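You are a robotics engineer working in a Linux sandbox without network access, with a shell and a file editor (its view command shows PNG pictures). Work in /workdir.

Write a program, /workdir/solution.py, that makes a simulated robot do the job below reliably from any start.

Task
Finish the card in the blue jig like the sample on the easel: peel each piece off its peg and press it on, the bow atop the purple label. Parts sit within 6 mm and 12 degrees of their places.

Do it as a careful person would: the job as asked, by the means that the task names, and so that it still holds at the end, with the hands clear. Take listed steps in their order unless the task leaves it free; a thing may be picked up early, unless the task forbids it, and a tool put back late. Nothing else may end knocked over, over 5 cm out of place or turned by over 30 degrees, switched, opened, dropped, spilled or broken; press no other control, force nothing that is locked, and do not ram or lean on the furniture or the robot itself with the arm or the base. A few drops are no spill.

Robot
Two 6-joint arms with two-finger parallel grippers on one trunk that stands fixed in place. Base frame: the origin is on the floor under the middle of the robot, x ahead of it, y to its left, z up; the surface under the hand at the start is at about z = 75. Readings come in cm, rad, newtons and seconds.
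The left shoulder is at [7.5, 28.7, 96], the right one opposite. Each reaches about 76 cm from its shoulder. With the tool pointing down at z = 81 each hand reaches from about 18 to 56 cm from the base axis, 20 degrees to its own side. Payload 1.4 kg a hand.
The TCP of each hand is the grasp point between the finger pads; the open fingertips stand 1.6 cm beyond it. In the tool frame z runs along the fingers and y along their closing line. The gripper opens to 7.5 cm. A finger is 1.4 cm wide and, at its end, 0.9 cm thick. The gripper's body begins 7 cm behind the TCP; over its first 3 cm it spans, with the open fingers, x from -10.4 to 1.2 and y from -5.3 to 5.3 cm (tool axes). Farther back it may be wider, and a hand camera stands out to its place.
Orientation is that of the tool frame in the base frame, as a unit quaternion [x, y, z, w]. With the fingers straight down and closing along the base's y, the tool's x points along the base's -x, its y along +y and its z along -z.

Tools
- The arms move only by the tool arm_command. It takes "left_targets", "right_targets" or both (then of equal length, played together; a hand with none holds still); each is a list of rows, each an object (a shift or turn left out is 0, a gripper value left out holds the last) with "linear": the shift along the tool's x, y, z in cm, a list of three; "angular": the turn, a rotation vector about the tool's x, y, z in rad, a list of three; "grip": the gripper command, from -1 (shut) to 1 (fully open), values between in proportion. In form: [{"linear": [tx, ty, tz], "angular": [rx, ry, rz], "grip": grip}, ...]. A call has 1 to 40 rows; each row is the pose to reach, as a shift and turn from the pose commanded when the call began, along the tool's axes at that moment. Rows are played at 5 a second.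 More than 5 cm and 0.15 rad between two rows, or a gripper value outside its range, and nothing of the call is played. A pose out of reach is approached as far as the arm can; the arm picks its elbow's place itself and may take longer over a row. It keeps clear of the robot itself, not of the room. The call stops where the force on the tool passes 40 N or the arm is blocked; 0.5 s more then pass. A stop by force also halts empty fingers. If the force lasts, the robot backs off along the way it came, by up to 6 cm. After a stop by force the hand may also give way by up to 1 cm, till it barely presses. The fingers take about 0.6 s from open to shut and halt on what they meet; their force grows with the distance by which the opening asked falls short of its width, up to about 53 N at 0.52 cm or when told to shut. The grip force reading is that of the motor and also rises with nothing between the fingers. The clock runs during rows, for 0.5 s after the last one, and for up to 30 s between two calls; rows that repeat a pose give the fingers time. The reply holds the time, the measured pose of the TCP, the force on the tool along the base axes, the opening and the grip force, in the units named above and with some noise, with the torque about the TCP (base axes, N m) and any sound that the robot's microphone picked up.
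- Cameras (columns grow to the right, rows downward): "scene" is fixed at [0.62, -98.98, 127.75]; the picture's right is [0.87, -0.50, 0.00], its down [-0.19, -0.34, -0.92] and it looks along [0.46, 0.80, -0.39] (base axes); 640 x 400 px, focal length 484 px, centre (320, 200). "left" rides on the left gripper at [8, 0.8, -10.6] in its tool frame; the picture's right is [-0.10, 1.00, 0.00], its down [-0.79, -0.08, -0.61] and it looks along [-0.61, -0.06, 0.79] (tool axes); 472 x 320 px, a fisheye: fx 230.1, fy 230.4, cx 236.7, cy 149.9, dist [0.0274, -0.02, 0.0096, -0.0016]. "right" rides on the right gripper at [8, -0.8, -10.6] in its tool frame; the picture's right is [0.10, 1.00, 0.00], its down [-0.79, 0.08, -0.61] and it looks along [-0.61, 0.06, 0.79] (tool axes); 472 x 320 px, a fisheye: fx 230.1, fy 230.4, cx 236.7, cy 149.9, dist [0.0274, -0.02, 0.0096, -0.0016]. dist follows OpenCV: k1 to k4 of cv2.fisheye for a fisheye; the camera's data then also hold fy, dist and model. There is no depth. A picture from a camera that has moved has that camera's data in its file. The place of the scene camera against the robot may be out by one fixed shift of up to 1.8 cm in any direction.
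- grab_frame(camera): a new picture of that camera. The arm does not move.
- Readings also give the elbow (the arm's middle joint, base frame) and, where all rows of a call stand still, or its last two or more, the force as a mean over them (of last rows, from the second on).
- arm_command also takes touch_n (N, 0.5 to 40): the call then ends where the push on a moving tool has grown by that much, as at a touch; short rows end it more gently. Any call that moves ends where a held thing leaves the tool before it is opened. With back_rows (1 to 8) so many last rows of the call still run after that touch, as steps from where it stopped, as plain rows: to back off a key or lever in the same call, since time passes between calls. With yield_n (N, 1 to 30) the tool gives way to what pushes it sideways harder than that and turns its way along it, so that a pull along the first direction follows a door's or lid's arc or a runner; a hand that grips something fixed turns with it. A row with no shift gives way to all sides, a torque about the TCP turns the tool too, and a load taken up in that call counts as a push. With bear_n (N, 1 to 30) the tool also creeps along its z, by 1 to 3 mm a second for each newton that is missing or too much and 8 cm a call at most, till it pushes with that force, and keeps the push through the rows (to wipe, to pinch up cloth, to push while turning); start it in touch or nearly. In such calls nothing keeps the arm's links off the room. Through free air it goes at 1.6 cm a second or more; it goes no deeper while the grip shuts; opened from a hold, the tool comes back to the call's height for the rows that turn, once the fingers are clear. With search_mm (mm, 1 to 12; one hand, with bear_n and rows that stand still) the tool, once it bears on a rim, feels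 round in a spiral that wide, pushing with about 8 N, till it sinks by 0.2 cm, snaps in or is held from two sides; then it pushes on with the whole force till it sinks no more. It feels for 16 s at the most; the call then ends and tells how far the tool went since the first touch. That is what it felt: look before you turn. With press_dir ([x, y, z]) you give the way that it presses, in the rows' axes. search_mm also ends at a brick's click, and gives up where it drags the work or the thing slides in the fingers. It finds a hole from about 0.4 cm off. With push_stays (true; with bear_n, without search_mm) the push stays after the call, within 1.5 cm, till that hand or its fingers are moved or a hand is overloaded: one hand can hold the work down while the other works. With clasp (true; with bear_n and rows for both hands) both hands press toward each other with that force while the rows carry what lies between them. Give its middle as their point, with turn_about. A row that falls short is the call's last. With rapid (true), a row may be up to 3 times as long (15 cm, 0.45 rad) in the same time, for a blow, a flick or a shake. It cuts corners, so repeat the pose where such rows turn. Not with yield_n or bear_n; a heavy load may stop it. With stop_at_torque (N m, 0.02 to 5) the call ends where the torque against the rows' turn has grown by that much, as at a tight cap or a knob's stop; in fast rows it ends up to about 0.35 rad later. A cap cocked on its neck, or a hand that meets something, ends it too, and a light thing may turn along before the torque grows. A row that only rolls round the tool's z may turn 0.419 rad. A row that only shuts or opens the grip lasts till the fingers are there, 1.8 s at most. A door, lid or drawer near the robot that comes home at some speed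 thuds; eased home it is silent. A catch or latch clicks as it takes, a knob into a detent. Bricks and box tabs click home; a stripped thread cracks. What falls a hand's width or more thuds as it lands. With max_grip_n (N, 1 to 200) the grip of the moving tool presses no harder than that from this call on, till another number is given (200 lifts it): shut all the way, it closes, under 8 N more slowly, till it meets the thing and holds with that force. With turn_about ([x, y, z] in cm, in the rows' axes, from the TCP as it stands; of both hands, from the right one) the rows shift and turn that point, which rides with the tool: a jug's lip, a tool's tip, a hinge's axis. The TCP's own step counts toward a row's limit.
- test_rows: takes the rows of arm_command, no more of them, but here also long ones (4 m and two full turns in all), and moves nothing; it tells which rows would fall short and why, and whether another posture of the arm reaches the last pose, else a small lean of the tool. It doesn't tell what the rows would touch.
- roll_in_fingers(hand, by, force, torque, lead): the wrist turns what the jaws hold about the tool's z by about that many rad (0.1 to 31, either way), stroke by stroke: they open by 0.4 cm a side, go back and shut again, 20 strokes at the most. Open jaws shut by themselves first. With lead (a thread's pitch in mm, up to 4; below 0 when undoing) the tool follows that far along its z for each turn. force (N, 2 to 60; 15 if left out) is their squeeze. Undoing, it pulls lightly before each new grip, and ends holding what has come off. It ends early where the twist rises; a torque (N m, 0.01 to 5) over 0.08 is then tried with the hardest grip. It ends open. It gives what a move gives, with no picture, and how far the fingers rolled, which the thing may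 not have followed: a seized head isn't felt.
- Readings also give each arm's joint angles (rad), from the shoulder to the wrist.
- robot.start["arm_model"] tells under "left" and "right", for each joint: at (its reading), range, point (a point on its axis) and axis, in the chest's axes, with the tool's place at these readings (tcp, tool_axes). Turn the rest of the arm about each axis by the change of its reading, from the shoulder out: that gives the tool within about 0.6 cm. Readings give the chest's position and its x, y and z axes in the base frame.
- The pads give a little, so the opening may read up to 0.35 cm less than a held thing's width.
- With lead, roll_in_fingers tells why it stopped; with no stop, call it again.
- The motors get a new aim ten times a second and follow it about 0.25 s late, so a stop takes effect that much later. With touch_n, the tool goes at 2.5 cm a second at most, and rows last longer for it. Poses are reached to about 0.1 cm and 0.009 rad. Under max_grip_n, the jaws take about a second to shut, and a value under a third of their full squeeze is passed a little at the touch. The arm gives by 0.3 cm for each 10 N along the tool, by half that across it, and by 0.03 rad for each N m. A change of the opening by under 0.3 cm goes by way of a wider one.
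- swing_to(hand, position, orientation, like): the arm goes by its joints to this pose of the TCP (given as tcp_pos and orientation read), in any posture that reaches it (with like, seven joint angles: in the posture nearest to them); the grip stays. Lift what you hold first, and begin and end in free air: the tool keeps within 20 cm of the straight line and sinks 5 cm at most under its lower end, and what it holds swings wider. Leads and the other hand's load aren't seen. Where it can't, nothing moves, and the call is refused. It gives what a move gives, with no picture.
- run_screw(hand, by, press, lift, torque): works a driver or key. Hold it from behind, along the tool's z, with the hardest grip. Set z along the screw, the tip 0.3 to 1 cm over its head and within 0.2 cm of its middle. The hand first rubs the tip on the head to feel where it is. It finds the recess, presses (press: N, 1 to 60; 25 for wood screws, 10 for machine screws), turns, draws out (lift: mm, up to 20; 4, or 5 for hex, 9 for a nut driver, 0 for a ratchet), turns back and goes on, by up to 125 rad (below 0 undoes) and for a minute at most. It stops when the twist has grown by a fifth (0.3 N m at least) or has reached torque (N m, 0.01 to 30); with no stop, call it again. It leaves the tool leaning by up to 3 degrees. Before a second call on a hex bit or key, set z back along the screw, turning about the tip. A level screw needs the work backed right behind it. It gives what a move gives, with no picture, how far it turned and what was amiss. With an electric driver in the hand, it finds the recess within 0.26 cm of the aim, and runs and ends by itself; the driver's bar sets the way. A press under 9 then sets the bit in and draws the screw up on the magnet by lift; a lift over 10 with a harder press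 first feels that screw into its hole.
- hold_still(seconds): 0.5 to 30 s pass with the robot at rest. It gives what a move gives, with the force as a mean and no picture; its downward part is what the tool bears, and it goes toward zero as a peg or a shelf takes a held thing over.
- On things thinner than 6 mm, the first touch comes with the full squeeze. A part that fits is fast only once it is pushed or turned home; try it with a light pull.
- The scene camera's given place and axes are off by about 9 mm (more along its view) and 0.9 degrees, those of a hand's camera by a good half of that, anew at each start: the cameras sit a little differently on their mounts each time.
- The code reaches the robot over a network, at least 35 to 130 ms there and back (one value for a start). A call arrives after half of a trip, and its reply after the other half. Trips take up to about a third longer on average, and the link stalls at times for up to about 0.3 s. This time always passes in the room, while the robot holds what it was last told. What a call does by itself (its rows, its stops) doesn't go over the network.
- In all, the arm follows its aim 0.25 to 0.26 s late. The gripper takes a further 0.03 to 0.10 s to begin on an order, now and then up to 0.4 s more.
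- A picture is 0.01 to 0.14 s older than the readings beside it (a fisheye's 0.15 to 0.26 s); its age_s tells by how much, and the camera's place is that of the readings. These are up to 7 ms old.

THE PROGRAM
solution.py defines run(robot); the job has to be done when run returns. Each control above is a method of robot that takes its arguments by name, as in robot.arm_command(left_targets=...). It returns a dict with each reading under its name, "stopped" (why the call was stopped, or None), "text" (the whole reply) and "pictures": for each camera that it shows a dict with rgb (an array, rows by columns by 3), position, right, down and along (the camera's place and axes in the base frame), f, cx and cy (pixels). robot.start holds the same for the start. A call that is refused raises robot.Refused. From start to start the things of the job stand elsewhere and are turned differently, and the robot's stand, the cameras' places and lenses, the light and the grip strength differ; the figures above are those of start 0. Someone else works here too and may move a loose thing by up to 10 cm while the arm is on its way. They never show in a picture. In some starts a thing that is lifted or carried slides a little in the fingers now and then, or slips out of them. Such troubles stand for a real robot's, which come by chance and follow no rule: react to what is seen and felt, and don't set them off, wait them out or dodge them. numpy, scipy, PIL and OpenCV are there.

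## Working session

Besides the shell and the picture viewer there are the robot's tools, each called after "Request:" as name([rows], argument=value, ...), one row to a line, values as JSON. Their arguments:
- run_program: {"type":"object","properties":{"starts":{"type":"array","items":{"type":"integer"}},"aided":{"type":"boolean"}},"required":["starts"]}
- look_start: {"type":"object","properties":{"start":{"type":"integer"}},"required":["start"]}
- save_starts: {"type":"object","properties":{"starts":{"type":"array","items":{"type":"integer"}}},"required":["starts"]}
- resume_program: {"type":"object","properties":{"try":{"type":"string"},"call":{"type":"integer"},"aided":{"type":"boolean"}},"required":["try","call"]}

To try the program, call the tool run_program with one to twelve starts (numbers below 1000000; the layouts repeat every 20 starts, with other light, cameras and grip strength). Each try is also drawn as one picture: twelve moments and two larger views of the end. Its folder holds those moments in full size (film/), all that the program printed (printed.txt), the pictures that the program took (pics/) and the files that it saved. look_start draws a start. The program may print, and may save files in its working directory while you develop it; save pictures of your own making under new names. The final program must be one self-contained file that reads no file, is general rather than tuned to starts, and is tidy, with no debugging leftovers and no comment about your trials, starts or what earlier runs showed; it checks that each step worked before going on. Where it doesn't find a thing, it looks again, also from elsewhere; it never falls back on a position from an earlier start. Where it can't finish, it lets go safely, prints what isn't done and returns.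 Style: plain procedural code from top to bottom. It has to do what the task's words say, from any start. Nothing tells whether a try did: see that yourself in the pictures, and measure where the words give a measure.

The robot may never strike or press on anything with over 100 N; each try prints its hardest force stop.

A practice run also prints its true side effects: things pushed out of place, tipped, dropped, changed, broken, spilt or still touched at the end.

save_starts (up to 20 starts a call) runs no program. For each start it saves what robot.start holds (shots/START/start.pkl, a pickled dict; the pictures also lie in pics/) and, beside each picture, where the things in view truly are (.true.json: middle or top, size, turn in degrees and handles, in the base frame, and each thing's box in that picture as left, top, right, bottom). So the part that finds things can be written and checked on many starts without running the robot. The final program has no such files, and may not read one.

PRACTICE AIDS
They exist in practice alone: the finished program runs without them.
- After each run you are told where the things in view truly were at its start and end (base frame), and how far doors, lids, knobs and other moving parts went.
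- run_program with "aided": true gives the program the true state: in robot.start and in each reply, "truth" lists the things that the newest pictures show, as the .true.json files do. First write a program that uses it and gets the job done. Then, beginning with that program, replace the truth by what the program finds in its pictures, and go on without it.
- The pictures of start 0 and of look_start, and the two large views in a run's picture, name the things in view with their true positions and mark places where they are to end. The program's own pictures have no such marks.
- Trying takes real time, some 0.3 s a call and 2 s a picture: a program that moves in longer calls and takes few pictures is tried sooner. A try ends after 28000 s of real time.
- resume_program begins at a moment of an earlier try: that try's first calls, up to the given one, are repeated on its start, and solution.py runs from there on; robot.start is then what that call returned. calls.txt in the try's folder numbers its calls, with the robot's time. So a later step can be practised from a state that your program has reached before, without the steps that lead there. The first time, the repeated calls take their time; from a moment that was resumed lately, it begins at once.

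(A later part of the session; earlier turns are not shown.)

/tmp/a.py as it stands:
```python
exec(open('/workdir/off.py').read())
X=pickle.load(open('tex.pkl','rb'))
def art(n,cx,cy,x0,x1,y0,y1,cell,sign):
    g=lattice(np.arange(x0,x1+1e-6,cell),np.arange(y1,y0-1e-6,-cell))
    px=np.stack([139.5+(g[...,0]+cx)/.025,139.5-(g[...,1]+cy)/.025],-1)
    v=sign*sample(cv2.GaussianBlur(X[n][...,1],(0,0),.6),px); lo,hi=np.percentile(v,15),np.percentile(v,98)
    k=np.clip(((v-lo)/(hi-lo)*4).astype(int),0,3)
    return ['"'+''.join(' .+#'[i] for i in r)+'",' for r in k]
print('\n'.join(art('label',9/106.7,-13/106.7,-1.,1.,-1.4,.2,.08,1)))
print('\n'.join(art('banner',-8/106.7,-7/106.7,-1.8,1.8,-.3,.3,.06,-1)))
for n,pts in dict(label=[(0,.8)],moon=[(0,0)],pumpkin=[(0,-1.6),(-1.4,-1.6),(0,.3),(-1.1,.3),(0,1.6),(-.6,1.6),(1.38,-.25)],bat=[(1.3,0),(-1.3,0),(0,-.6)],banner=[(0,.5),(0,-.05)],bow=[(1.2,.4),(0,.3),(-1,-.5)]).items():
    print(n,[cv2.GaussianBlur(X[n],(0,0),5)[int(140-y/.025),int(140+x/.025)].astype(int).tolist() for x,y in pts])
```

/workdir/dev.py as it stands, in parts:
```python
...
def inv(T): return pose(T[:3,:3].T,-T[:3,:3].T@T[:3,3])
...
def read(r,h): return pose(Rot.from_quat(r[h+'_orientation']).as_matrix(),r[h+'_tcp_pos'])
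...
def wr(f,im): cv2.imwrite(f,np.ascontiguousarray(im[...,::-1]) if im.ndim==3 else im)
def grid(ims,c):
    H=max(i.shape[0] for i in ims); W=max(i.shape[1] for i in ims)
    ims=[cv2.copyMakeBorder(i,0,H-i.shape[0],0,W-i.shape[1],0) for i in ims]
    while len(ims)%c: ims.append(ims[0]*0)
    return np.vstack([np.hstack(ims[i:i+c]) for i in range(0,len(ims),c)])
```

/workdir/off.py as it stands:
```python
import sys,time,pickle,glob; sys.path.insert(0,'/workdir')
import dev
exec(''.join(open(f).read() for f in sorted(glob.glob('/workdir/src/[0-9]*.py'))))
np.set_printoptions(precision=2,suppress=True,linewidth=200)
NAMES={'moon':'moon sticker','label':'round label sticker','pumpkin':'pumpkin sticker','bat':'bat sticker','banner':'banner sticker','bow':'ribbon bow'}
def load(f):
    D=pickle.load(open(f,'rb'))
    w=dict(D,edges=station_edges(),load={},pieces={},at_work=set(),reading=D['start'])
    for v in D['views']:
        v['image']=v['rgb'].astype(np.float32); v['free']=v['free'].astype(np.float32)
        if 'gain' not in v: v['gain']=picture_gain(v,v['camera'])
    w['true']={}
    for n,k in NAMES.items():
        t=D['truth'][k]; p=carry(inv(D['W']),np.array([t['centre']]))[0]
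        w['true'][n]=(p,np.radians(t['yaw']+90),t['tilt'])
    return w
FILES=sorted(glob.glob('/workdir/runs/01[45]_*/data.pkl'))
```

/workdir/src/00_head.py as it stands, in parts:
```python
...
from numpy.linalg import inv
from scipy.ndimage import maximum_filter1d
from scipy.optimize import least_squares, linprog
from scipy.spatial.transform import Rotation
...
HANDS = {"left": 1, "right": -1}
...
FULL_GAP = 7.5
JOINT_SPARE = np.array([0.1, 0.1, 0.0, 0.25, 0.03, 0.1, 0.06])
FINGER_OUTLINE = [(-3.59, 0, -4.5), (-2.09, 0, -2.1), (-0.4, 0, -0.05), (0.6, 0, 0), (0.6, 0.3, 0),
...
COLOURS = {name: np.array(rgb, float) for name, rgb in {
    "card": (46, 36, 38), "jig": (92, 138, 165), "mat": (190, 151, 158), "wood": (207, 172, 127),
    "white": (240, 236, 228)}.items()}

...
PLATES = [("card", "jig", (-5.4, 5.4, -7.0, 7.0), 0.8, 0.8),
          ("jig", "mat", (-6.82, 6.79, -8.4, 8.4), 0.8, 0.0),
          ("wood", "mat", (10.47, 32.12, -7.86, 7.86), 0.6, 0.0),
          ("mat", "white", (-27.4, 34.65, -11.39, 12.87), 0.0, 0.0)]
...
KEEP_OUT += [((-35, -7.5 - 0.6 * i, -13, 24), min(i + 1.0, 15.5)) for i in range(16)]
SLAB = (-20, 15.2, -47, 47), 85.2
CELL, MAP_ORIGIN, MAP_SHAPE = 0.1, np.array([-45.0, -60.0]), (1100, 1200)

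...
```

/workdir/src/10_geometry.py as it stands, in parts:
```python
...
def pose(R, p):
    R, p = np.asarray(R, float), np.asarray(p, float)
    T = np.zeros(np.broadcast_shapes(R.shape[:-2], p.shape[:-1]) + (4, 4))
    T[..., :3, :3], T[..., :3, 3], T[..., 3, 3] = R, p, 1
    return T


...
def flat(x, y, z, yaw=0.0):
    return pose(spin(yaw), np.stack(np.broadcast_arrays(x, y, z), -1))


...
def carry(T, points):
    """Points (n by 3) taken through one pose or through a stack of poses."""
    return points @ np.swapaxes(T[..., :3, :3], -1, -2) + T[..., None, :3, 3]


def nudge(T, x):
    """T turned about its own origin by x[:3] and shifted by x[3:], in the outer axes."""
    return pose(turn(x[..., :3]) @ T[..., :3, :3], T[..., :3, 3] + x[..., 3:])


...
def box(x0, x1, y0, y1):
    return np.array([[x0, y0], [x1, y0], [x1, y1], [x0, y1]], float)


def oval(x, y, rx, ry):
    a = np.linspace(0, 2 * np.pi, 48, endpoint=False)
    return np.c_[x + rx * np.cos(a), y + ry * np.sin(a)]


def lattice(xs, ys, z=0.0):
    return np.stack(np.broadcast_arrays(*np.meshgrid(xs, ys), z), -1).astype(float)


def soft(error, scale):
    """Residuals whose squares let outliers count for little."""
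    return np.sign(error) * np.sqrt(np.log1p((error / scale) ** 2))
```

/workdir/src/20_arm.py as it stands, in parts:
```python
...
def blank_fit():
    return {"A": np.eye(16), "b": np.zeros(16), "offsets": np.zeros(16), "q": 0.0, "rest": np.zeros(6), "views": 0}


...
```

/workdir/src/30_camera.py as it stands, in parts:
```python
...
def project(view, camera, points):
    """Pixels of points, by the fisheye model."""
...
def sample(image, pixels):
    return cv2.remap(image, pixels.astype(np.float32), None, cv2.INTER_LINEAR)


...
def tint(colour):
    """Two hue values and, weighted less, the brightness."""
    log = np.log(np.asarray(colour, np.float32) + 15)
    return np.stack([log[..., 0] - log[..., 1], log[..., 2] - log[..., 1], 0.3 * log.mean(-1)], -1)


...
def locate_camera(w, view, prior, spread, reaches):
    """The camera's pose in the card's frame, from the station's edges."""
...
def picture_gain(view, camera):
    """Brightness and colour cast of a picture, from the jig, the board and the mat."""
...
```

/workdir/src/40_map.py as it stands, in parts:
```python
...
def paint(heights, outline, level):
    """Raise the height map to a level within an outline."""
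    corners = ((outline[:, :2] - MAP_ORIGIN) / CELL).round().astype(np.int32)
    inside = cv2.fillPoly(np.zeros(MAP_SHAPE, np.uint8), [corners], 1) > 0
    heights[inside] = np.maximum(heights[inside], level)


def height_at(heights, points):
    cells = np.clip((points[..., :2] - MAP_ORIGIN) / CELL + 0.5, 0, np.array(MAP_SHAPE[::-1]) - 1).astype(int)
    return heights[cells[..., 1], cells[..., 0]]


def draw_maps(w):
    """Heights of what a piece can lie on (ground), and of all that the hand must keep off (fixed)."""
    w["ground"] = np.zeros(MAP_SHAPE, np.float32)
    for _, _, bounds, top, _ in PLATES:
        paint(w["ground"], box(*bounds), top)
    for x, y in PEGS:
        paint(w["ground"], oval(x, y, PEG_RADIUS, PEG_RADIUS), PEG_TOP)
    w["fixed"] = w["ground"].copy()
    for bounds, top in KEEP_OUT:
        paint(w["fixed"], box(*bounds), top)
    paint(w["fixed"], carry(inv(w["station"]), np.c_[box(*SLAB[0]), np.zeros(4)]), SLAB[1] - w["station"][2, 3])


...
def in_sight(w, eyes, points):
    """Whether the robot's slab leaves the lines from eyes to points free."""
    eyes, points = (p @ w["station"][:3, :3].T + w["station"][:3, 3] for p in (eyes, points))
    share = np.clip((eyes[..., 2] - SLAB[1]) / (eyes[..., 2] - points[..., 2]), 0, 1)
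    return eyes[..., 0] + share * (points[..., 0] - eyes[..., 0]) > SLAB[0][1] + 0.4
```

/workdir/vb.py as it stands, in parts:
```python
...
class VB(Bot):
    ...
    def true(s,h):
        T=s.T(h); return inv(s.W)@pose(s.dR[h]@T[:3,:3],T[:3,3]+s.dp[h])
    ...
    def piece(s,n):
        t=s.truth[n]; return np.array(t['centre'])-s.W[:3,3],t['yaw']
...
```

View /workdir/start0/pics/000_scene.png

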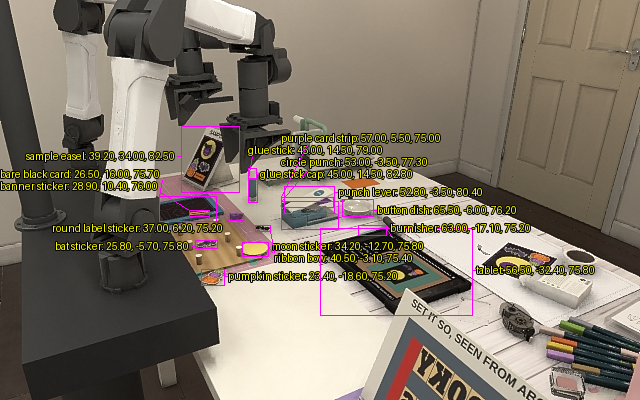

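```bash
cd /workdir && cat dev.py tr.py; ls shots/0 shots/0/pics; python -c "
import json
t=json.load(open('shots/0/pics/000_scene.true.json'))
print(type(t))
for k in (t if isinstance(t,list) else t.get('things',t)): print(k)
"; python /tmp/a.py
```

```text
import numpy as np, pickle, cv2
from scipy.spatial.transform import Rotation as Rot

def pose(R,p):
    T=np.eye(4); T[:3,:3]=R; T[:3,3]=p; return T
def inv(T): return pose(T[:3,:3].T,-T[:3,:3].T@T[:3,3])
def rv(v): return Rot.from_rotvec(v).as_matrix()
def down(yaw=0,tilt=0,side=0):
    return rv([0,0,np.radians(yaw)])@np.diag([-1.,1,-1])@rv([0,-np.radians(tilt),0])@rv([np.radians(side),0,0])
def read(r,h): return pose(Rot.from_quat(r[h+'_orientation']).as_matrix(),r[h+'_tcp_pos'])
def fk(m,q):
    T=np.eye(4)
    for a,p,q0,qq in zip(m['axis'],m['point'],m['at'],q):
        R=rv(np.array(a)*(qq-q0)); T=T@pose(R,np.array(p)-R@np.array(p))
    T=T@pose(np.array(m['tool_axes']).T,m['tcp']); T[2,3]+=96; return T
class Bot:
    def __init__(s,robot):
        s.r=robot; s.last=robot.start; s.log=[]; s.n=0; s.truth={}
        s.upd(robot.start)
    def upd(s,r):
        for t in r.get('truth') or []: s.truth[t['name']]=t
        if 't' in r: s.last=r
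    def T(s,h): return read(s.last,h)
    def cmd(s,**k):
        r=s.r.arm_command(**k); s.upd(r); s.n+=1
        if r['stopped']: print('  stopped:',r['stopped'])
        return r
    def move(s,h,T,grip=None,step=3.,hold=1,**k):
        A=s.T(h); D=inv(A)@T; v=Rot.from_matrix(D[:3,:3]).as_rotvec()
        n=int(max(1,np.ceil(np.linalg.norm(D[:3,3])/step),np.ceil(np.linalg.norm(v)/0.14)))
        n=min(n,40-hold)
        rows=[{'linear':(D[:3,3]*min(1,i/n)).tolist(),'angular':(v*min(1,i/n)).tolist()} for i in range(1,n+1+hold)]
        if grip is not None: rows[0]['grip']=grip
        return s.cmd(**{h+'_targets':rows},**k)
    def grip(s,h,g,**k): return s.cmd(**{h+'_targets':[{'grip':g}]*2},**k)
    def snap(s,h,tag=''):
        r=s.r.grab_frame(camera=h); s.upd(r); s.n+=1
        p=dict(r['pictures'][h]); p.update(hand=h,tag=tag,call=s.n,truth=dict(s.truth))
        if h!='scene': p.update(T=s.T(h),q=s.last[h+'_joint angles'],gap=s.last[h+'_finger_gap'])
        s.log.append(p); return p
    def save(s): pickle.dump((s.r.start,s.log),open('log.pkl','wb'))
    def show(s,h,tag=''):
        r=s.last; print(tag,r['t'],h,r[h+'_tcp_pos'],'F',r[h+'_contact_force'],r.get(h+'_mean force',''),'gap',r[h+'_finger_gap'],r[h+'_gripper_force'],r['stopped'] or '')

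def campose(p): return pose(np.array([p['right'],p['down'],p['along']]).T,p['position'])
def project(p,X):
    r=np.hypot(X[...,0],X[...,1])+1e-9
    if 'dist' not in p: return np.stack([p['cx']+p['f']*X[...,0]/X[...,2],p['cy']+p['f']*X[...,1]/X[...,2]],-1)
    t=np.arctan2(r,X[...,2]); k=p['dist']; t2=t*t
    d=t*(1+t2*(k[0]+t2*(k[1]+t2*(k[2]+t2*k[3]))))/r
    return np.stack([p['cx']+p['f']*d*X[...,0],p['cy']+p['fy']*d*X[...,1]],-1)
def rays(p,uv):
    uv=np.asarray(uv,float); x=(uv[...,0]-p['cx'])/p['f']; y=(uv[...,1]-p['cy'])/p['fy']; d=np.hypot(x,y)+1e-9; t=d.copy(); k=p['dist']
    for _ in range(6):
        t2=t*t; t=d/(1+t2*(k[0]+t2*(k[1]+t2*(k[2]+t2*k[3]))))
    return np.stack([np.sin(t)*x/d,np.sin(t)*y/d,np.cos(t)],-1)
def apply(T,X): return X@T[:3,:3].T+T[:3,3]
def rect(p,C,P,w,h,res=20):
    "top view of the plane z=0 of frame P, x to the right, y up"
    u,v=np.meshgrid((np.arange(int(w*res))+.5)/res-w/2,h/2-(np.arange(int(h*res))+.5)/res)
    uv=project(p,apply(inv(C)@P,np.stack([u,v,0*u],-1))).astype(np.float32)
    return cv2.remap(p['rgb'],uv[...,0],uv[...,1],cv2.INTER_CUBIC)
def wr(f,im): cv2.imwrite(f,np.ascontiguousarray(im[...,::-1]) if im.ndim==3 else im)
def grid(ims,c):
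    H=max(i.shape[0] for i in ims); W=max(i.shape[1] for i in ims)
    ims=[cv2.copyMakeBorder(i,0,H-i.shape[0],0,W-i.shape[1],0) for i in ims]
    while len(ims)%c: ims.append(ims[0]*0)
    return np.vstack([np.hstack(ims[i:i+c]) for i in range(0,len(ims),c)])
import json,sys
for s in range(20):
    T={}
    for c in ['scene','left','right']:
        for t in json.load(open(f'shots/{s}/pics/000_{c}.true.json'))['things']:
            T[t['name']]=t
    print('start',s)
    for n in ['moon sticker','round label sticker','pumpkin sticker','bat sticker','banner sticker','ribbon bow','bare black card','sample easel','glue stick']:
        t=T.get(n)
        if t: print('   ',n.ljust(22),t['centre'],t['size'],t['yaw'],t['tilt'],t['foot_top_z'])
    print('    others',[n for n in T if 'sticker' not in n])
shots/0:
pics
start.pkl

shots/0/pics:
000_left.json
000_left.png
000_left.true.json
000_right.json
000_right.png
000_right.true.json
000_scene.json
000_scene.png
000_scene.true.json
<class 'dict'>
{'name': 'moon sticker', 'centre': [34.2, -12.7, 75.8], 'size': [5.9, 5.9, 0.4], 'yaw': -134.0, 'tilt': 0, 'foot_top_z': [75.6, 76.0], 'box': [242, 242, 268, 256]}
{'name': 'round label sticker', 'centre': [37.0, 6.2, 75.2], 'size': [3.6, 3.6, 0.4], 'yaw': -177.0, 'tilt': 0, 'foot_top_z': [75.0, 75.4], 'box': [229, 213, 243, 220]}
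{'name': 'pumpkin sticker', 'centre': [23.4, -18.6, 75.2], 'size': [3.8, 5.9, 0.4], 'yaw': -50.0, 'tilt': 0, 'foot_top_z': [75.0, 75.4], 'box': [201, 269, 224, 285]}
{'name': 'bat sticker', 'centre': [25.8, -5.7, 75.8], 'size': [4.8, 2.8, 0.4], 'yaw': 173.0, 'tilt': 0, 'foot_top_z': [75.6, 76.0], 'box': [195, 240, 217, 248]}
{'name': 'banner sticker', 'centre': [28.9, 10.4, 76.0], 'size': [5.0, 1.6, 0.4], 'yaw': -11.0, 'tilt': 0, 'foot_top_z': [75.8, 76.2], 'box': [189, 210, 209, 216]}
{'name': 'ribbon bow', 'centre': [40.5, -3.1, 75.4], 'size': [3.4, 2.0, 0.8], 'yaw': 134.0, 'tilt': 0, 'foot_top_z': [75.0, 75.8], 'box': [255, 225, 270, 231]}
{'name': 'bare black card', 'centre': [26.5, 16.0, 75.7], 'size': [10.8, 14.0, 0.2], 'yaw': -90.0, 'tilt': 0, 'foot_top_z': [75.6, 75.8], 'box': [159, 196, 216, 221]}
{'name': 'glue stick cap', 'centre': [45.0, 14.5, 82.8], 'size': [2.2, 2.2, 2.4], 'yaw': 90.0, 'tilt': 0, 'foot_top_z': [81.6, 84.0], 'box': [248, 168, 256, 179]}
{'name': 'punch lever', 'centre': [52.8, -3.5, 80.4], 'moves': 'turns', 'axis': [0.0, 1.0, 0.0], 'pivot': [47.8, -3.5, 79.0], 'now': -0.0, 'shut_open': [0.0, 17.0], 'box': [284, 186, 334, 213]}
{'name': 'circle punch', 'centre': [53.0, -3.5, 77.3], 'size': [6.6, 13.0, 4.6], 'yaw': 90.0, 'tilt': 0, 'foot_top_z': [75.0, 79.6], 'box': [281, 201, 338, 229]}
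{'name': 'glue stick', 'centre': [45.0, 14.5, 79.0], 'size': [2.2, 2.2, 8.1], 'yaw': 90.0, 'tilt': 0, 'foot_top_z': [75.0, 83.1], 'box': [248, 178, 257, 202]}
{'name': 'sample easel', 'centre': [39.2, 34.0, 82.5], 'size': [13.0, 12.2, 14.9], 'yaw': -76.0, 'tilt': 0, 'foot_top_z': [75.0, 89.9], 'box': [181, 126, 239, 192]}
{'name': 'tablet', 'centre': [56.5, -32.4, 75.8], 'size': [27.3, 18.4, 1.6], 'yaw': 90.0, 'tilt': 0, 'foot_top_z': [75.0, 76.6], 'box': [320, 228, 472, 315]}
{'name': 'purple card strip', 'centre': [57.0, 5.5, 75.0], 'size': [4.8, 14.0, 0.0], 'yaw': 93.0, 'tilt': 0, 'foot_top_z': [75.0, 75.0], 'box': [281, 197, 333, 207]}
{'name': 'burnisher', 'centre': [63.0, -17.1, 75.2], 'size': [3.6, 8.9, 0.5], 'yaw': 90.0, 'tilt': 0, 'foot_top_z': [75.0, 75.5], 'box': [358, 225, 386, 235]}
{'name': 'button dish', 'centre': [65.5, -6.0, 76.2], 'size': [8.0, 7.8, 2.4], 'yaw': 90.0, 'tilt': 0, 'foot_top_z': [75.0, 77.4], 'box': [342, 199, 373, 216]}
"                          ",
"   ...            .+      ",
"  .+++           .#+.     ",
" .++++.          +#+      ",
" .+++..... .  ...##+.     ",
" .+#++###+++++#+####++..  ",
".+..+##################+. ",
".#+.+##++######+##++###+. ",
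" ++.+#+......+.......##.  ",
" ....++             .++   ",
"     ..             ...   ",
"                          ",
"              ...         ",
"              +#.         ",
"         .   .##.         ",
"        ...  +#+   .      ",
"  .....++.++.###..++++.   ",
" .++++#+#++#####++#####.  ",
" .+##+++#+#############.  ",
" .+++...++++++...++.+++   ",
"                          ",
"                                                             ",
"                           ..             ...                ",
" ... .... .++. .+.  ..   .++++......+....++##+.+++..++...+.  ",
" .++.+++..+##+.+++ .++. .+#++#++++++##++++###++###+.+##++#+  ",
" .#####+.+###+.+#+ .++...#+..+#+########++###++###..+#####+  ",
" .######++####++#+ .++..+#+..+#++#######+++#+.+##+..+#####+  ",
" .##++##+#####++#+..+#+.+#+++++.+#######+.+#++++#++.+#####+  ",
" .++..+++#+++#++##+++#++.+##+++..+#+++#+..+#+..+#+..++.+##+  ",
"  ... ..........++++.+.. ..++.   .......  .++.........  .+.  ",
"                 ..                                          ",
"                                                             ",
label [[117, 67, 148]]
moon [[269, 261, 147]]
pumpkin [[271, 164, 72], [238, 125, 49], [194, 138, 218], [151, 105, 179], [179, 210, 100], [153, 182, 91], [147, 177, 87]]
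bat [[92, 84, 112], [96, 88, 118], [65, 60, 72]]
banner [[246, 148, 65], [167, 99, 48]]
bow [[62, 60, 61], [52, 49, 49], [90, 77, 76]]
```

```bash
cd /workdir && cat > /tmp/b.py <<'E'
exec(open('/workdir/off.py').read())
w=load(FILES[2]); print(FILES)
print([ (v['tag'],v['hand'],v.get('agree')) for v in w['views']])
ims=[v['rgb'] for v in w['views'] if v['tag']!='first']
dev.wr('v/a.png',dev.grid(ims,3))
print(w['start']['arm_model']['left'])
E
python /tmp/b.py
```

```text
['/workdir/runs/014_start16/data.pkl', '/workdir/runs/014_start17/data.pkl', '/workdir/runs/015_start0/data.pkl', '/workdir/runs/015_start12/data.pkl', '/workdir/runs/015_start19/data.pkl', '/workdir/runs/015_start2/data.pkl', '/workdir/runs/015_start3/data.pkl', '/workdir/runs/015_start5/data.pkl', '/workdir/runs/015_start7/data.pkl', '/workdir/runs/015_start9/data.pkl']
[('first', 'left', 480), ('first', 'right', 386), ('first', 'left', 333), ('first', 'left', 408), ('first', 'right', 504), ('first', 'right', 501), ('survey', 'left', 231), ('survey', 'left', 282), ('survey', 'left', 216), ('survey', 'left', 431), ('survey', 'left', 311), ('survey', 'right', 303), ('pumpkin', 'right', 173), ('moon', 'right', 246), ('bat', 'right', 214), ('bow', 'right', 191), ('label', 'right', 209), ('banner', 'right', 361)]
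{'at': [0.71908, 0.2056, 0.0, 1.44164, 1.50098, 1.5687, 0.71628], 'range': [[-2.58309, 3.01942], [-1.53589, 2.05949], [0.0, 0.0], [0.03491, 3.05433], [-1.53589, 1.53589], [0.03491, 3.10669], [-2.05949, 2.05949]], 'point': [[6.0, 30.0, -4.09], [7.5, 28.68, 0.0], [7.5, 28.68, 0.0], [11.56, 25.13, 25.84], [30.28, 8.74, 29.96], [33.22, 6.17, 22.53], [30.22, 8.78, 19.03]], 'axis': [[0.0, 0.0, -1.0], [0.6587, 0.7524, 0.0], [0.0, 0.0, 0.0], [0.6587, 0.7524, 0.0], [0.6587, 0.7524, 0.0], [0.7523, -0.6587, -0.0066], [0.0063, -0.0027, 1.0]], 'slides': [False, False, False, False, False, False, False], 'tcp': [25.74, 8.83, 5.95], 'tool_axes': [[-1.0, 0.0029, 0.0063], [0.0029, 1.0, 0.0027], [-0.0063, 0.0027, -1.0]]}
```

View /workdir/v/a.png

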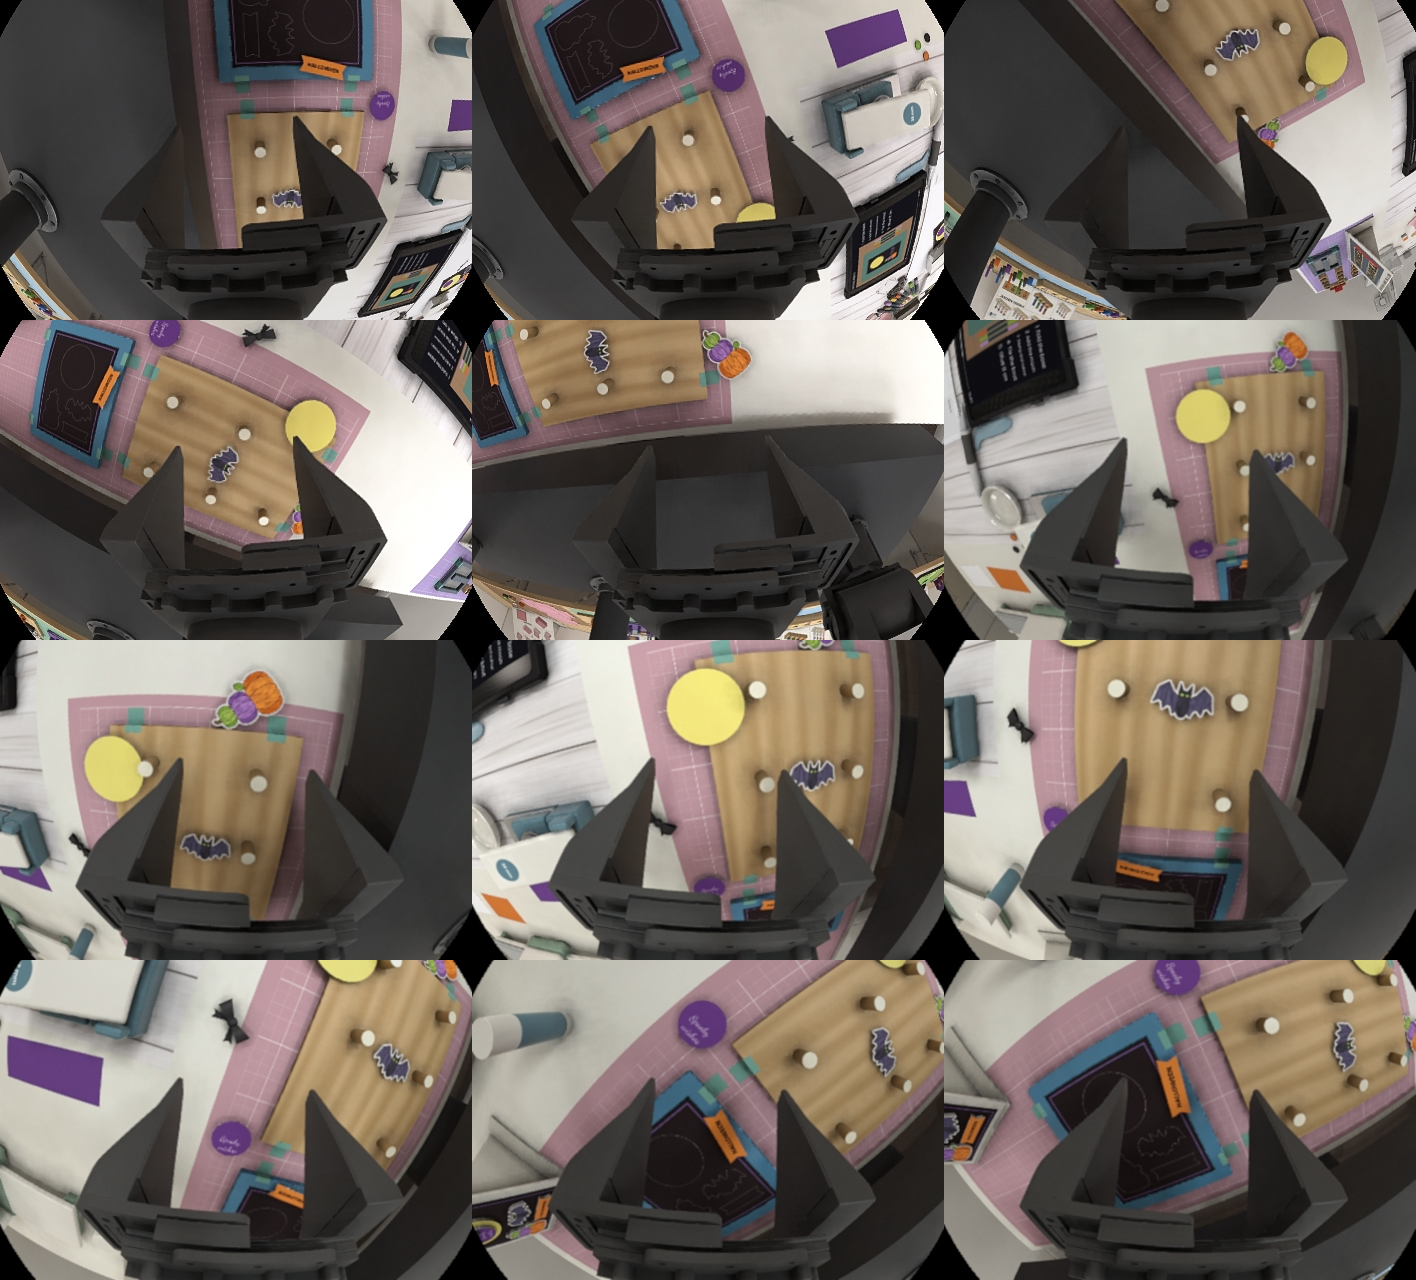

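```bash
cd /workdir && python - <<'E'
import re
def sub(f,a,b):
    s=open(f).read(); assert s.count(a)==1,(f,a,s.count(a)); open(f,'w').write(s.replace(a,b))
sub('src/00_head.py','''    "white": (240, 236, 228)}.items()}''','''    "white": (240, 236, 228), "tape": (110, 170, 155), "brown": (115, 88, 58), "grey": (135, 133, 128),
    "yellow": (262, 255, 145), "purple": (117, 67, 148), "orange": (250, 148, 63), "lilac": (175, 123, 200),
    "green": (165, 195, 95), "navy": (90, 82, 112), "black": (52, 50, 50)}.items()}''')
sub('src/00_head.py','''SLAB = (-20, 15.2, -47, 47), 85.2
''','''TABLE_EDGE = -12.0
# The slab that carries the arms (base frame), and the distance that the arms keep from it.
SLAB_FRONT, SLAB_BOTTOM, SLAB_TOP, SLAB_SPARE = 15.0, 79.3, 85.0, 1.6
''')
sub('src/00_head.py','0.0, 0.25, 0.03','0.0, 0.45, 0.03')
sub('src/00_head.py',', linprog','')
sub('src/40_map.py','''    paint(w["fixed"], carry(inv(w["station"]), np.c_[box(*SLAB[0]), np.zeros(4)]), SLAB[1] - w["station"][2, 3])
''','')
sub('src/40_map.py','''    share = np.clip((eyes[..., 2] - SLAB[1]) / (eyes[..., 2] - points[..., 2]), 0, 1)
    return eyes[..., 0] + share * (points[..., 0] - eyes[..., 0]) > SLAB[0][1] + 0.4''','''    share = np.clip((eyes[..., 2] - SLAB_TOP) / (eyes[..., 2] - points[..., 2]), 0, 1)
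    return eyes[..., 0] + share * (points[..., 0] - eyes[..., 0]) > SLAB_FRONT + 0.5''')
E
cat > src/45_pieces.py <<'E'


# ---------------------------------------------------------------- the pieces
# A piece's frame lies in the middle of its printed face, with x to its right and y to its top.

def mirrored(half):
    return np.array(half + [(-x, y) for x, y in half[::-1]], float)


BAT = mirrored([(0.15, 0.78), (0.42, 1.25), (0.45, 0.41), (0.76, 0.5), (1.28, 1.22), (1.93, 0.74), (2.21, -0.39),
                (1.79, -0.2), (1.42, -0.78), (1.01, -0.5), (0.64, -1.05), (0.41, -0.92), (0.2, -1.22)])
BOW = mirrored([(0.3, 0.58), (1.5, 0.95), (1.65, 0.95), (1.65, -0.07), (0.7, -0.05), (1.52, -0.52), (1.17, -0.6),
                (1.1, -0.96), (0.35, -0.1)])
BANNER = mirrored([(2.45, 0.79), (2.15, 0), (2.45, -0.79)])

# In the order of work: coloured parts, white border, thickness, height of the face, place on the card (x, y, layer).
PIECES = {
    "pumpkin": ({"orange": oval(0, -1.58, 1.72, 1.14), "lilac": oval(-0.09, 0.29, 1.27, 0.84),
                 "green": oval(0, 1.62, 0.87, 0.64)}, 0.18, 0.4, 0.4, (-2.66, -3.16, 0)),
    "banner": ({"orange": BANNER}, 0.03, 0.4, 0.4, (2.04, -4.84, 0)),
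    "bat": ({"navy": BAT}, 0.17, 0.4, 0.4, (2.04, -1.89, 0)),
    "moon": ({"yellow": oval(0, 0, 2.93, 2.93)}, 0.02, 0.4, 0.4, (0.16, 3.19, 0)),
    "label": ({"purple": oval(0, 0, 1.78, 1.78)}, 0.02, 0.4, 0.4, (0.56, 2.9, 1)),
    "bow": ({"black": BOW}, 0.05, 0.8, 0.45, (0.56, 3.83, 2))}

# Lettering that tells which way up a piece lies: top left corner, cell size (below 0 for dark ink), and ink.
LETTERING = {
    "label": ((-1.0, 0.2), 0.08, [
        "                          ",
        "   ...            .+      ",
        "  .+++           .#+.     ",
        " .++++.          +#+      ",
        " .+++..... .  ...##+.     ",
        " .+#++###+++++#+####++..  ",
        ".+..+##################+. ",
        ".#+.+##++######+##++###+. ",
        " ++.+#+......+.......##.  ",
        " ....++             .++   ",
        "     ..             ...   ",
        "                          ",
        "              ...         ",
        "              +#.         ",
        "         .   .##.         ",
        "        ...  +#+   .      ",
        "  .....++.++.###..++++.   ",
        " .++++#+#++#####++#####.  ",
        " .+##+++#+#############.  ",
        " .+++...++++++...++.+++   ",
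        "                          "]),
    "banner": ((-1.8, 0.24), -0.06, [
        "                           ..             ...                ",
        " ... .... .++. .+.  ..   .++++......+....++##+.+++..++...+.  ",
        " .++.+++..+##+.+++ .++. .+#++#++++++##++++###++###+.+##++#+  ",
        " .#####+.+###+.+#+ .++...#+..+#+########++###++###..+#####+  ",
        " .######++####++#+ .++..+#+..+#++#######+++#+.+##+..+#####+  ",
        " .##++##+#####++#+..+#+.+#+++++.+#######+.+#++++#++.+#####+  ",
        " .++..+++#+++#++##+++#++.+##+++..+#+++#+..+#+..+#+..++.+##+  ",
        "  ... ..........++++.+.. ..++.   .......  .++.........  .+.  ",
        "                 ..                                          "])}


def piece_model(name):
    """Depth inside each coloured part over a grid, the outline, and the place on the card."""
    parts, border, thick, face, (x, y, layer) = PIECES[name]
    grid = lattice(*2 * [np.linspace(-3.6, 3.6, 73)])
    depth = {colour: np.array([[cv2.pointPolygonTest(np.float32(outline), (p[0], p[1]), True) for p in row]
                               for row in grid], np.float32) for colour, outline in parts.items()}
    corners = np.concatenate([*parts.values(), [(0.1, 2.75), (1.6, -0.28)] if name == "pumpkin" else [(0, 0)]])
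    hull = cv2.convexHull(np.float32(corners[:, None] + oval(0, 0, border, border)).reshape(-1, 2))
    hull = cv2.approxPolyDP(hull, 0.02, True)[:, 0]
    return {"name": name, "grid": grid, "depth": depth, "outline": np.c_[hull, np.zeros(len(hull))], "thick": thick,
            "face": face, "layer": layer, "goal": flat(x, y, PLATES[0][3] + 0.4 * layer + face), "pose": None}


def colour_maps(view):
    """For each colour, how surely each pixel shows it."""
    if "maps" not in view:
        tints = tint(cv2.GaussianBlur(view["image"], (0, 0), 0.5))
        odds = np.array([np.exp(-((tints - tint(np.minimum(view["gain"] * rgb, 255))) ** 2).sum(-1) / 0.02)
                         for rgb in COLOURS.values()])
        view["maps"] = dict(zip(COLOURS, odds / (odds.sum(0) + 1e-3)))
    return view["maps"]


def on_table(w, view, points):
    """Whether the view shows the work surface at these points, and not the slab, the floor or the tools."""
    clear = (height_at(w["fixed"], points) == height_at(w["ground"], points)) & (points[..., 1] > TABLE_EDGE - 2)
    return clear & in_sight(w, view["camera"][:3, 3], points)


def spot(w, view, piece, near=None):
    """The best match of a piece in the view, over the work area or near a pose: score (up to 1) and pose."""
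    middle, reach = ((20, 6, 0.7), (34, 23)) if near is None else (near[:3, 3], (6.4, 6.4))
    points = lattice(*(np.arange(m - r, m + r, 0.2) for m, r in zip(middle, reach)), middle[2])
    pixels = project(view, view["camera"], points)
    shown = sample(view["free"], pixels) * on_table(w, view, points)
    best = (-1.0, None)
    planes = {colour: sample(colour_maps(view)[colour], pixels) * shown for colour in piece["depth"]}
    for yaw in [0] if piece["name"] in ("moon", "label") else np.arange(0, 360, 12):
        score = 0
        for colour, depth in piece["depth"].items():
            depth = cv2.warpAffine(depth, cv2.getRotationMatrix2D((36, 36), -yaw, 1), (73, 73), borderValue=-1)[::2, ::2]
            inside, ring = depth > 0, (depth < -0.1) & (depth > -0.7)
            kernel = np.float32(inside / inside.sum() - ring / ring.sum())
            score = score + cv2.matchTemplate(planes[colour], kernel, cv2.TM_CCORR) / len(planes)
        _, value, _, (column, row) = cv2.minMaxLoc(score)
        if value > best[0]:
            best = (value, flat(*points[row + 18, column + 18], np.radians(yaw)))
    return best


def fit_piece(views, piece, prior, spread, blurs=(0.3, 0.12)):
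    """The pose that lays a piece on its colours in all the views; spread is the prior's, in the piece's axes.

    Also gives, for each view, the share of the piece's rim that is in sight and how well that part matches."""
    x = np.zeros(7)
    for blur in blurs:
        terms, step = [], 1 + (blur > 0.2)
        for view in views:
            scale = view["f"] / np.linalg.norm(view["camera"][:3, 3] - prior[:3, 3])
            free = cv2.GaussianBlur(view["free"], (0, 0), blur * scale * 0.8)
            for colour, depth in piece["depth"].items():
                rim = np.abs(depth[::step, ::step]) < 2 * blur + 0.1
                points = piece["grid"][::step, ::step][rim]
                seen = cv2.GaussianBlur(colour_maps(view)[colour] * view["free"], (0, 0), blur * scale * 0.8)
                pixels = project(view, view["camera"], carry(prior @ nudge(np.eye(4), x[:6]), points)[None])
                weight = sample(free, pixels)[0] > 0.75
                terms.append((view, seen / (free + 1e-3), points, depth[::step, ::step][rim], weight))

        def misses(x):
            T = prior @ nudge(np.eye(4), x[:6])
            return [weight * (map_coordinates(seen, project(view, view["camera"], carry(T, points)).T[::-1], order=1)
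                              - ndtr((depth + x[6]) / blur)) for view, seen, points, depth, weight in terms]

        x = least_squares(lambda x: np.r_[0.25 * soft(np.concatenate(misses(x)), 0.3), x / [*spread, 0.05]], x,
                          max_nfev=12).x
    count = len(piece["depth"])
    shown = [np.concatenate([t[4] for t in terms[i:i + count]]) for i in range(0, len(terms), count)]
    wrong = [np.concatenate(misses(x)[i:i + count]) for i in range(0, len(terms), count)]
    match = [1 - (e ** 2).sum() / (0.4 * s.sum() + 1e-9) if s.any() else 0.0 for e, s in zip(wrong, shown)]
    return prior @ nudge(np.eye(4), x[:6]), np.array([s.mean() for s in shown]), np.array(match)


def lettering_match(view, piece, poses):
    """How well the lettering matches the view (-1 to 1) at each of the poses, allowing for small shifts."""
    (left, top), cell, rows = LETTERING[piece["name"]]
    ink = np.sign(cell) * np.array([[" .+#".index(c) for c in row] for row in rows], np.float32)
    points = lattice(left + abs(cell) * np.arange(-2, ink.shape[1] + 2), top - abs(cell) * np.arange(-2, len(ink) + 2))
    green = np.ascontiguousarray(view["image"][..., 1])
    patches = [sample(green, project(view, view["camera"], points @ T[:3, :3].T + T[:3, 3])) for T in poses]
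    return np.array([cv2.matchTemplate(patch, ink, cv2.TM_CCOEFF_NORMED).max() for patch in patches])
E
sed -i 's/^from scipy.ndimage import maximum_filter1d/from scipy.ndimage import map_coordinates, maximum_filter1d/; s/^from scipy.spatial.transform import Rotation/from scipy.spatial.transform import Rotation\nfrom scipy.special import ndtr/' src/00_head.py
cat > /tmp/a.py <<'E'
exec(open('/workdir/off.py').read())
out=[]
for f in FILES+sorted(glob.glob('/workdir/runs/016_*/data.pkl')):
    w=load(f); w['fit']={h:blank_fit() for h in HANDS}
    order=sorted(range(6),key=lambda i:-w['views'][i]['agree'])+list(range(6,len(w['views'])))
    ag=[]
    for i in order:
        v=w['views'][i]; old=v['camera']
        v['camera'],v['agree']=locate_camera(w,v,old,(0.012,0.2),(7,4,3)); v['gain']=picture_gain(v,v['camera']); ag.append(v['agree'])
        del v['image']; v['free']=v['free'].astype(np.uint8)
    D=pickle.load(open(f,'rb')); D['views']=w['views']; pickle.dump(D,open(f.replace('data.pkl','data2.pkl'),'wb'))
    print(f[14:26],ag)
E
python /tmp/a.py; sed -i "s#^FILES=.*#FILES=sorted(glob.glob('/workdir/runs/01[456]_*/data2.pkl'))[1:]#" off.py
```

```text
014_start16/ [573, 493, 426, 421, 402, 369, 389, 401, 374, 435, 386, 197, 234, 171, 77, 40, 296, 254]
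014_start17/ [516, 484, 477, 448, 457, 427, 260, 347, 209, 519, 176, 322, 181, 178, 131, 257, 207, 275]
015_start0/d [514, 502, 495, 428, 400, 346, 231, 294, 218, 441, 320, 304, 177, 257, 217, 193, 212, 379]
015_start12/ [583, 535, 530, 453, 444, 421, 334, 421, 267, 326, 270, 251, 250, 254, 294, 197, 279, 294]
015_start19/ [478, 473, 453, 428, 388, 385, 228, 314, 211, 503, 181, 369, 43, 43, 202, 247, 185, 261]
015_start2/d [524, 459, 450, 419, 382, 345, 302, 295, 257, 379, 224, 203, 260, 258, 346, 288, 289, 255]
015_start3/d [591, 539, 491, 479, 475, 444, 249, 311, 255, 431, 305, 238, 152, 317, 206, 295, 346, 307]
015_start5/d [573, 573, 509, 473, 403, 404, 345, 273, 277, 357, 377, 262, 189, 195, 258, 334, 212, 325]
015_start7/d [607, 532, 537, 513, 421, 259, 258, 315, 240, 385, 255, 391, 388, 390, 298, 212, 196, 322]
015_start9/d [556, 568, 530, 466, 434, 412, 315, 385, 314, 489, 193, 289, 161, 223, 226, 186, 206, 195]
016_start16/ [574, 491, 424, 421, 407, 372, 388, 406, 368, 430, 381, 197, 223, 174, 269, 5, 308, 247]
016_start2/d [513, 460, 450, 417, 380, 346, 299, 291, 258, 378, 228, 211, 255, 258, 339, 326, 292, 253]
```

```bash
cd /workdir && cat > /tmp/b.py <<'E'
exec(open('/workdir/off.py').read())
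M={n:piece_model(n) for n in PIECES}
for f in FILES:
    w=load(f); draw_maps(w); t0=time.time(); print(f[14:26])
    S=[v for v in w['views'] if v['tag']=='survey']
    for n,P in M.items():
        r=[spot(w,v,P) for v in S]; p=w['true'][n][0]
        print('  ',n.ljust(8),p,' '.join('%.2f%s'%(s,'*' if np.linalg.norm((T[:3,3]-p)[:2])<1.5 else ' ') for s,T in r))
    print(time.time()-t0)
E
python /tmp/b.py
```

```text
014_start17/
   pumpkin  [ 8.5 -2.2  0.6] 0.72* 0.72* 0.17  0.74* 0.19  0.29*
   banner   [35.4  9.5  0.2] 0.60  0.55  0.73* 0.81* 0.83* 0.88*
   bat      [14.4 11.5  0.2] 0.38* 0.41* 0.07  0.47* 0.07  0.40*
   moon     [23.  12.3  0.2] 0.60* 0.84* 0.83* 0.85* 0.01  0.85*
   label    [27.8 -9.1  0.6] 0.58* 0.50* 0.66* 0.56* 0.73* 0.58*
   bow      [ 16.8 -10.4   0.4] 0.35  0.32  0.27  0.40  0.33  0.29 
2.521547317504883
015_start0/d
   pumpkin  [34.6 -3.1  0.2] 0.21  0.21  0.49* 0.21  0.80* 0.72*
   banner   [5.6 2.4 1. ] 0.83* 0.83* 0.08  0.82* 0.63  0.61 
   bat      [21.7 -0.7  0.8] 0.39* 0.54* 0.63* 0.57* 0.64* 0.40*
   moon     [28.7  7.7  0.8] 0.02  0.39* 0.88* 0.80* 0.02  0.89*
   label    [ 9.8 10.5  0.2] 0.68* 0.73* 0.01  0.65* 0.02  0.57*
   bow      [19.1 14.   0.4] 0.46  0.39  0.32  0.57* 0.41  0.48*
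2.449462413787842
015_start12/
   pumpkin  [35.8 -0.1  0.2] 0.25* 0.18  0.68* 0.68* 0.74* 0.72*
   banner   [ 7.4 -2.9  0.8] 0.55* 0.48* 0.61  0.85* 0.61  0.80*
   bat      [20.3 11.2  0.2] 0.41* 0.48* 0.29  0.31  0.46* 0.15 
   moon     [13.9 -8.4  0.7] 0.73* 0.70* 0.85* 0.84* 0.73* 0.72*
   label    [13.4 11.2  0.2] 0.42  0.62* 0.00  0.00  0.56  0.52 
   bow      [20.1 -1.3  1. ] 0.45* 0.51* 0.54* 0.52* 0.43* 0.46*
2.613417387008667
015_start19/
   pumpkin  [27.6 13.2  0.2] 0.06  0.56* 0.73* 0.76* 0.68* 0.73*
   banner   [21.7  8.3  0.7] 0.00  0.71* 0.61  0.80* 0.59  0.61 
   bat      [22.9 -9.5  0.6] 0.38* 0.30* 0.32* 0.38* 0.35* 0.34*
   moon     [ 5.3 -2.9  1. ] 0.85* 0.86* 0.02  0.85* 0.02  0.83*
   label    [34.2 -9.3  0.2] 0.39  0.41* 0.64* 0.01  0.67* 0.00 
   bow      [7.4 8.7 1. ] 0.36  0.39* 0.34  0.51* 0.38  0.32 
3.0006532669067383
015_start2/d
   pumpkin  [27.1  0.9  0.8] 0.46* 0.61* 0.56* 0.76* 0.18  0.73*
   banner   [35.6 -8.5  0.2] 0.31  0.57  0.55* 0.62* 0.71* 0.64*
   bat      [ 9.9 -6.   0.7] 0.49* 0.18  0.08  0.32* 0.33  0.15 
   moon     [6.9 8.3 1. ] 0.79* 0.88* 0.12* 0.21* 0.01  0.02 
   label    [29.  -8.6  0.7] 0.47  0.40  0.57* 0.44* 0.61* 0.52 
   bow      [15.5 -6.8  1. ] 0.41  0.41* 0.51* 0.45* 0.45* 0.41 
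2.3718326091766357
015_start3/d
   pumpkin  [33.7 -7.4  0.6] 0.21  0.24* 0.48* 0.51* 0.75* 0.69*
   banner   [19.8 -0.6  0.8] 0.87* 0.87* 0.93* 0.91* 0.92* 0.54 
   bat      [7.5 5.9 0.9] 0.42* 0.43* 0.05  0.51* 0.26  0.08 
   moon     [21.9  9.1  0.6] 0.02  0.73* 0.77* 0.86* 0.02  0.85*
   label    [ 4.7 -7.1  1. ] 0.71* 0.41  0.00  0.60* 0.60* 0.01 
   bow      [10.7 -2.9  1. ] 0.54  0.43* 0.43  0.48* 0.47  0.36 
2.7303895950317383
015_start5/d
   pumpkin  [29.3 13.2  0.2] 0.22  0.22  0.22  0.22  0.72* 0.77*
   banner   [4.5 0.3 1. ] 0.89* 0.88* 0.89* 0.87* 0.62  0.63 
   bat      [27.6 -9.5  0.5] 0.23  0.34* 0.35* 0.39* 0.53* 0.42*
   moon     [15.3 10.8  0.5] 0.21  0.83* 0.83* 0.86* 0.80* 0.33*
   label    [19.5  0.8  0.8] 0.57* 0.57* 0.59* 0.65* 0.66* 0.63*
   bow      [32.2  2.8  1. ] 0.41  0.45  0.42  0.37* 0.45* 0.49*
3.748781442642212
015_start7/d
   pumpkin  [22.9  9.9  0.6] 0.20  0.63* 0.53* 0.77* 0.07  0.66*
   banner   [ 8.7 -7.3  0.5] 0.80* 0.84* 0.25  0.62* 0.20* 0.45 
   bat      [16.7 -0.7  0.8] 0.48* 0.48* 0.33* 0.49* 0.30* 0.50*
   moon     [7.2 3.9 1. ] 0.75* 0.84* 0.02  0.73* 0.01  0.60*
   label    [30.6 10.2  0.2] 0.42  0.40  0.59* 0.61* 0.00  0.66*
   bow      [15.3 -9.6  0.4] 0.40  0.43* 0.42* 0.35  0.44  0.38 
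3.4437637329101562
015_start9/d
   pumpkin  [35.3 12.   0.2] 0.20  0.47* 0.21  0.64* 0.69* 0.76*
   banner   [26.3 -7.3  0.8] 0.31  0.52  0.86* 0.83* 0.85* 0.84*
   bat      [31.6 -6.8  0.8] 0.30  0.30  0.48* 0.32  0.61* 0.52*
   moon     [14.3  4.   2.8] 0.56* 0.57* 0.02  0.53* 0.51* 0.20 
   label    [13.5 10.7  0.2] 0.52* 0.60* 0.00  0.61* 0.09  0.59*
   bow      [22.  11.2  0.4] 0.44  0.39  0.43  0.43* 0.41  0.37*
3.189303159713745
016_start16/
   pumpkin  [4.7 6.6 1. ] 0.51* 0.76* 0.18  0.70* 0.46* 0.20 
   banner   [32.1  7.3  0.8] 0.23* 0.62  0.71* 0.79* 0.54  0.79*
   bat      [35.8 -8.2  0.2] 0.25  0.24  0.30  0.35* 0.48* 0.47*
   moon     [23.5 13.8  0.2] 0.78* 0.85* 0.60* 0.46* 0.64* 0.84*
   label    [11.2 -4.   0.8] 0.58* 0.59* 0.66* 0.58* 0.48* 0.55 
   bow      [ 22.7 -10.9   0.4] 0.42* 0.38  0.46* 0.35  0.45  0.33 
2.845749855041504
016_start2/d
   pumpkin  [27.1  0.9  0.8] 0.43* 0.61* 0.55* 0.76* 0.18  0.73*
   banner   [35.6 -8.5  0.2] 0.21  0.57  0.58* 0.62* 0.72* 0.66*
   bat      [ 9.9 -6.   0.7] 0.49* 0.18  0.07  0.32* 0.32  0.15 
   moon     [6.9 8.3 1. ] 0.79* 0.88* 0.10* 0.18* 0.01  0.02 
   label    [29.  -8.6  0.7] 0.47  0.39  0.57* 0.42* 0.63* 0.53 
   bow      [15.5 -6.8  1. ] 0.41  0.41* 0.51* 0.45* 0.43* 0.38 
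2.811058759689331
```

```bash
cd /workdir && cat > /tmp/c.py <<'E'
exec(open('/workdir/off.py').read())
ims=[]
pal=np.array(list(COLOURS.values())); pal[list(COLOURS).index('black')]=(255,0,0); pal[list(COLOURS).index('navy')]=(0,0,255)
for fi,vi in [(0,9),(0,6),(5,6),(6,7),(7,10)]:
    w=load(FILES[fi]); draw_maps(w); v=w['views'][vi]
    pts=lattice(np.arange(-12,46,.1),np.arange(16,-14,-.1),.7); px=project(v,v['camera'],pts)
    sh=sample(v['free'],px)*on_table(w,v,pts)
    m=np.stack(list(colour_maps(v).values()),-1)@pal
    ims+=[np.uint8(sample(v['image'],px)),np.uint8(np.clip(sample(np.float32(m),px)*sh[...,None],0,255))]
dev.wr('v/a.png',dev.grid(ims,2))
E
python /tmp/c.py
```

```text
(no output)
```

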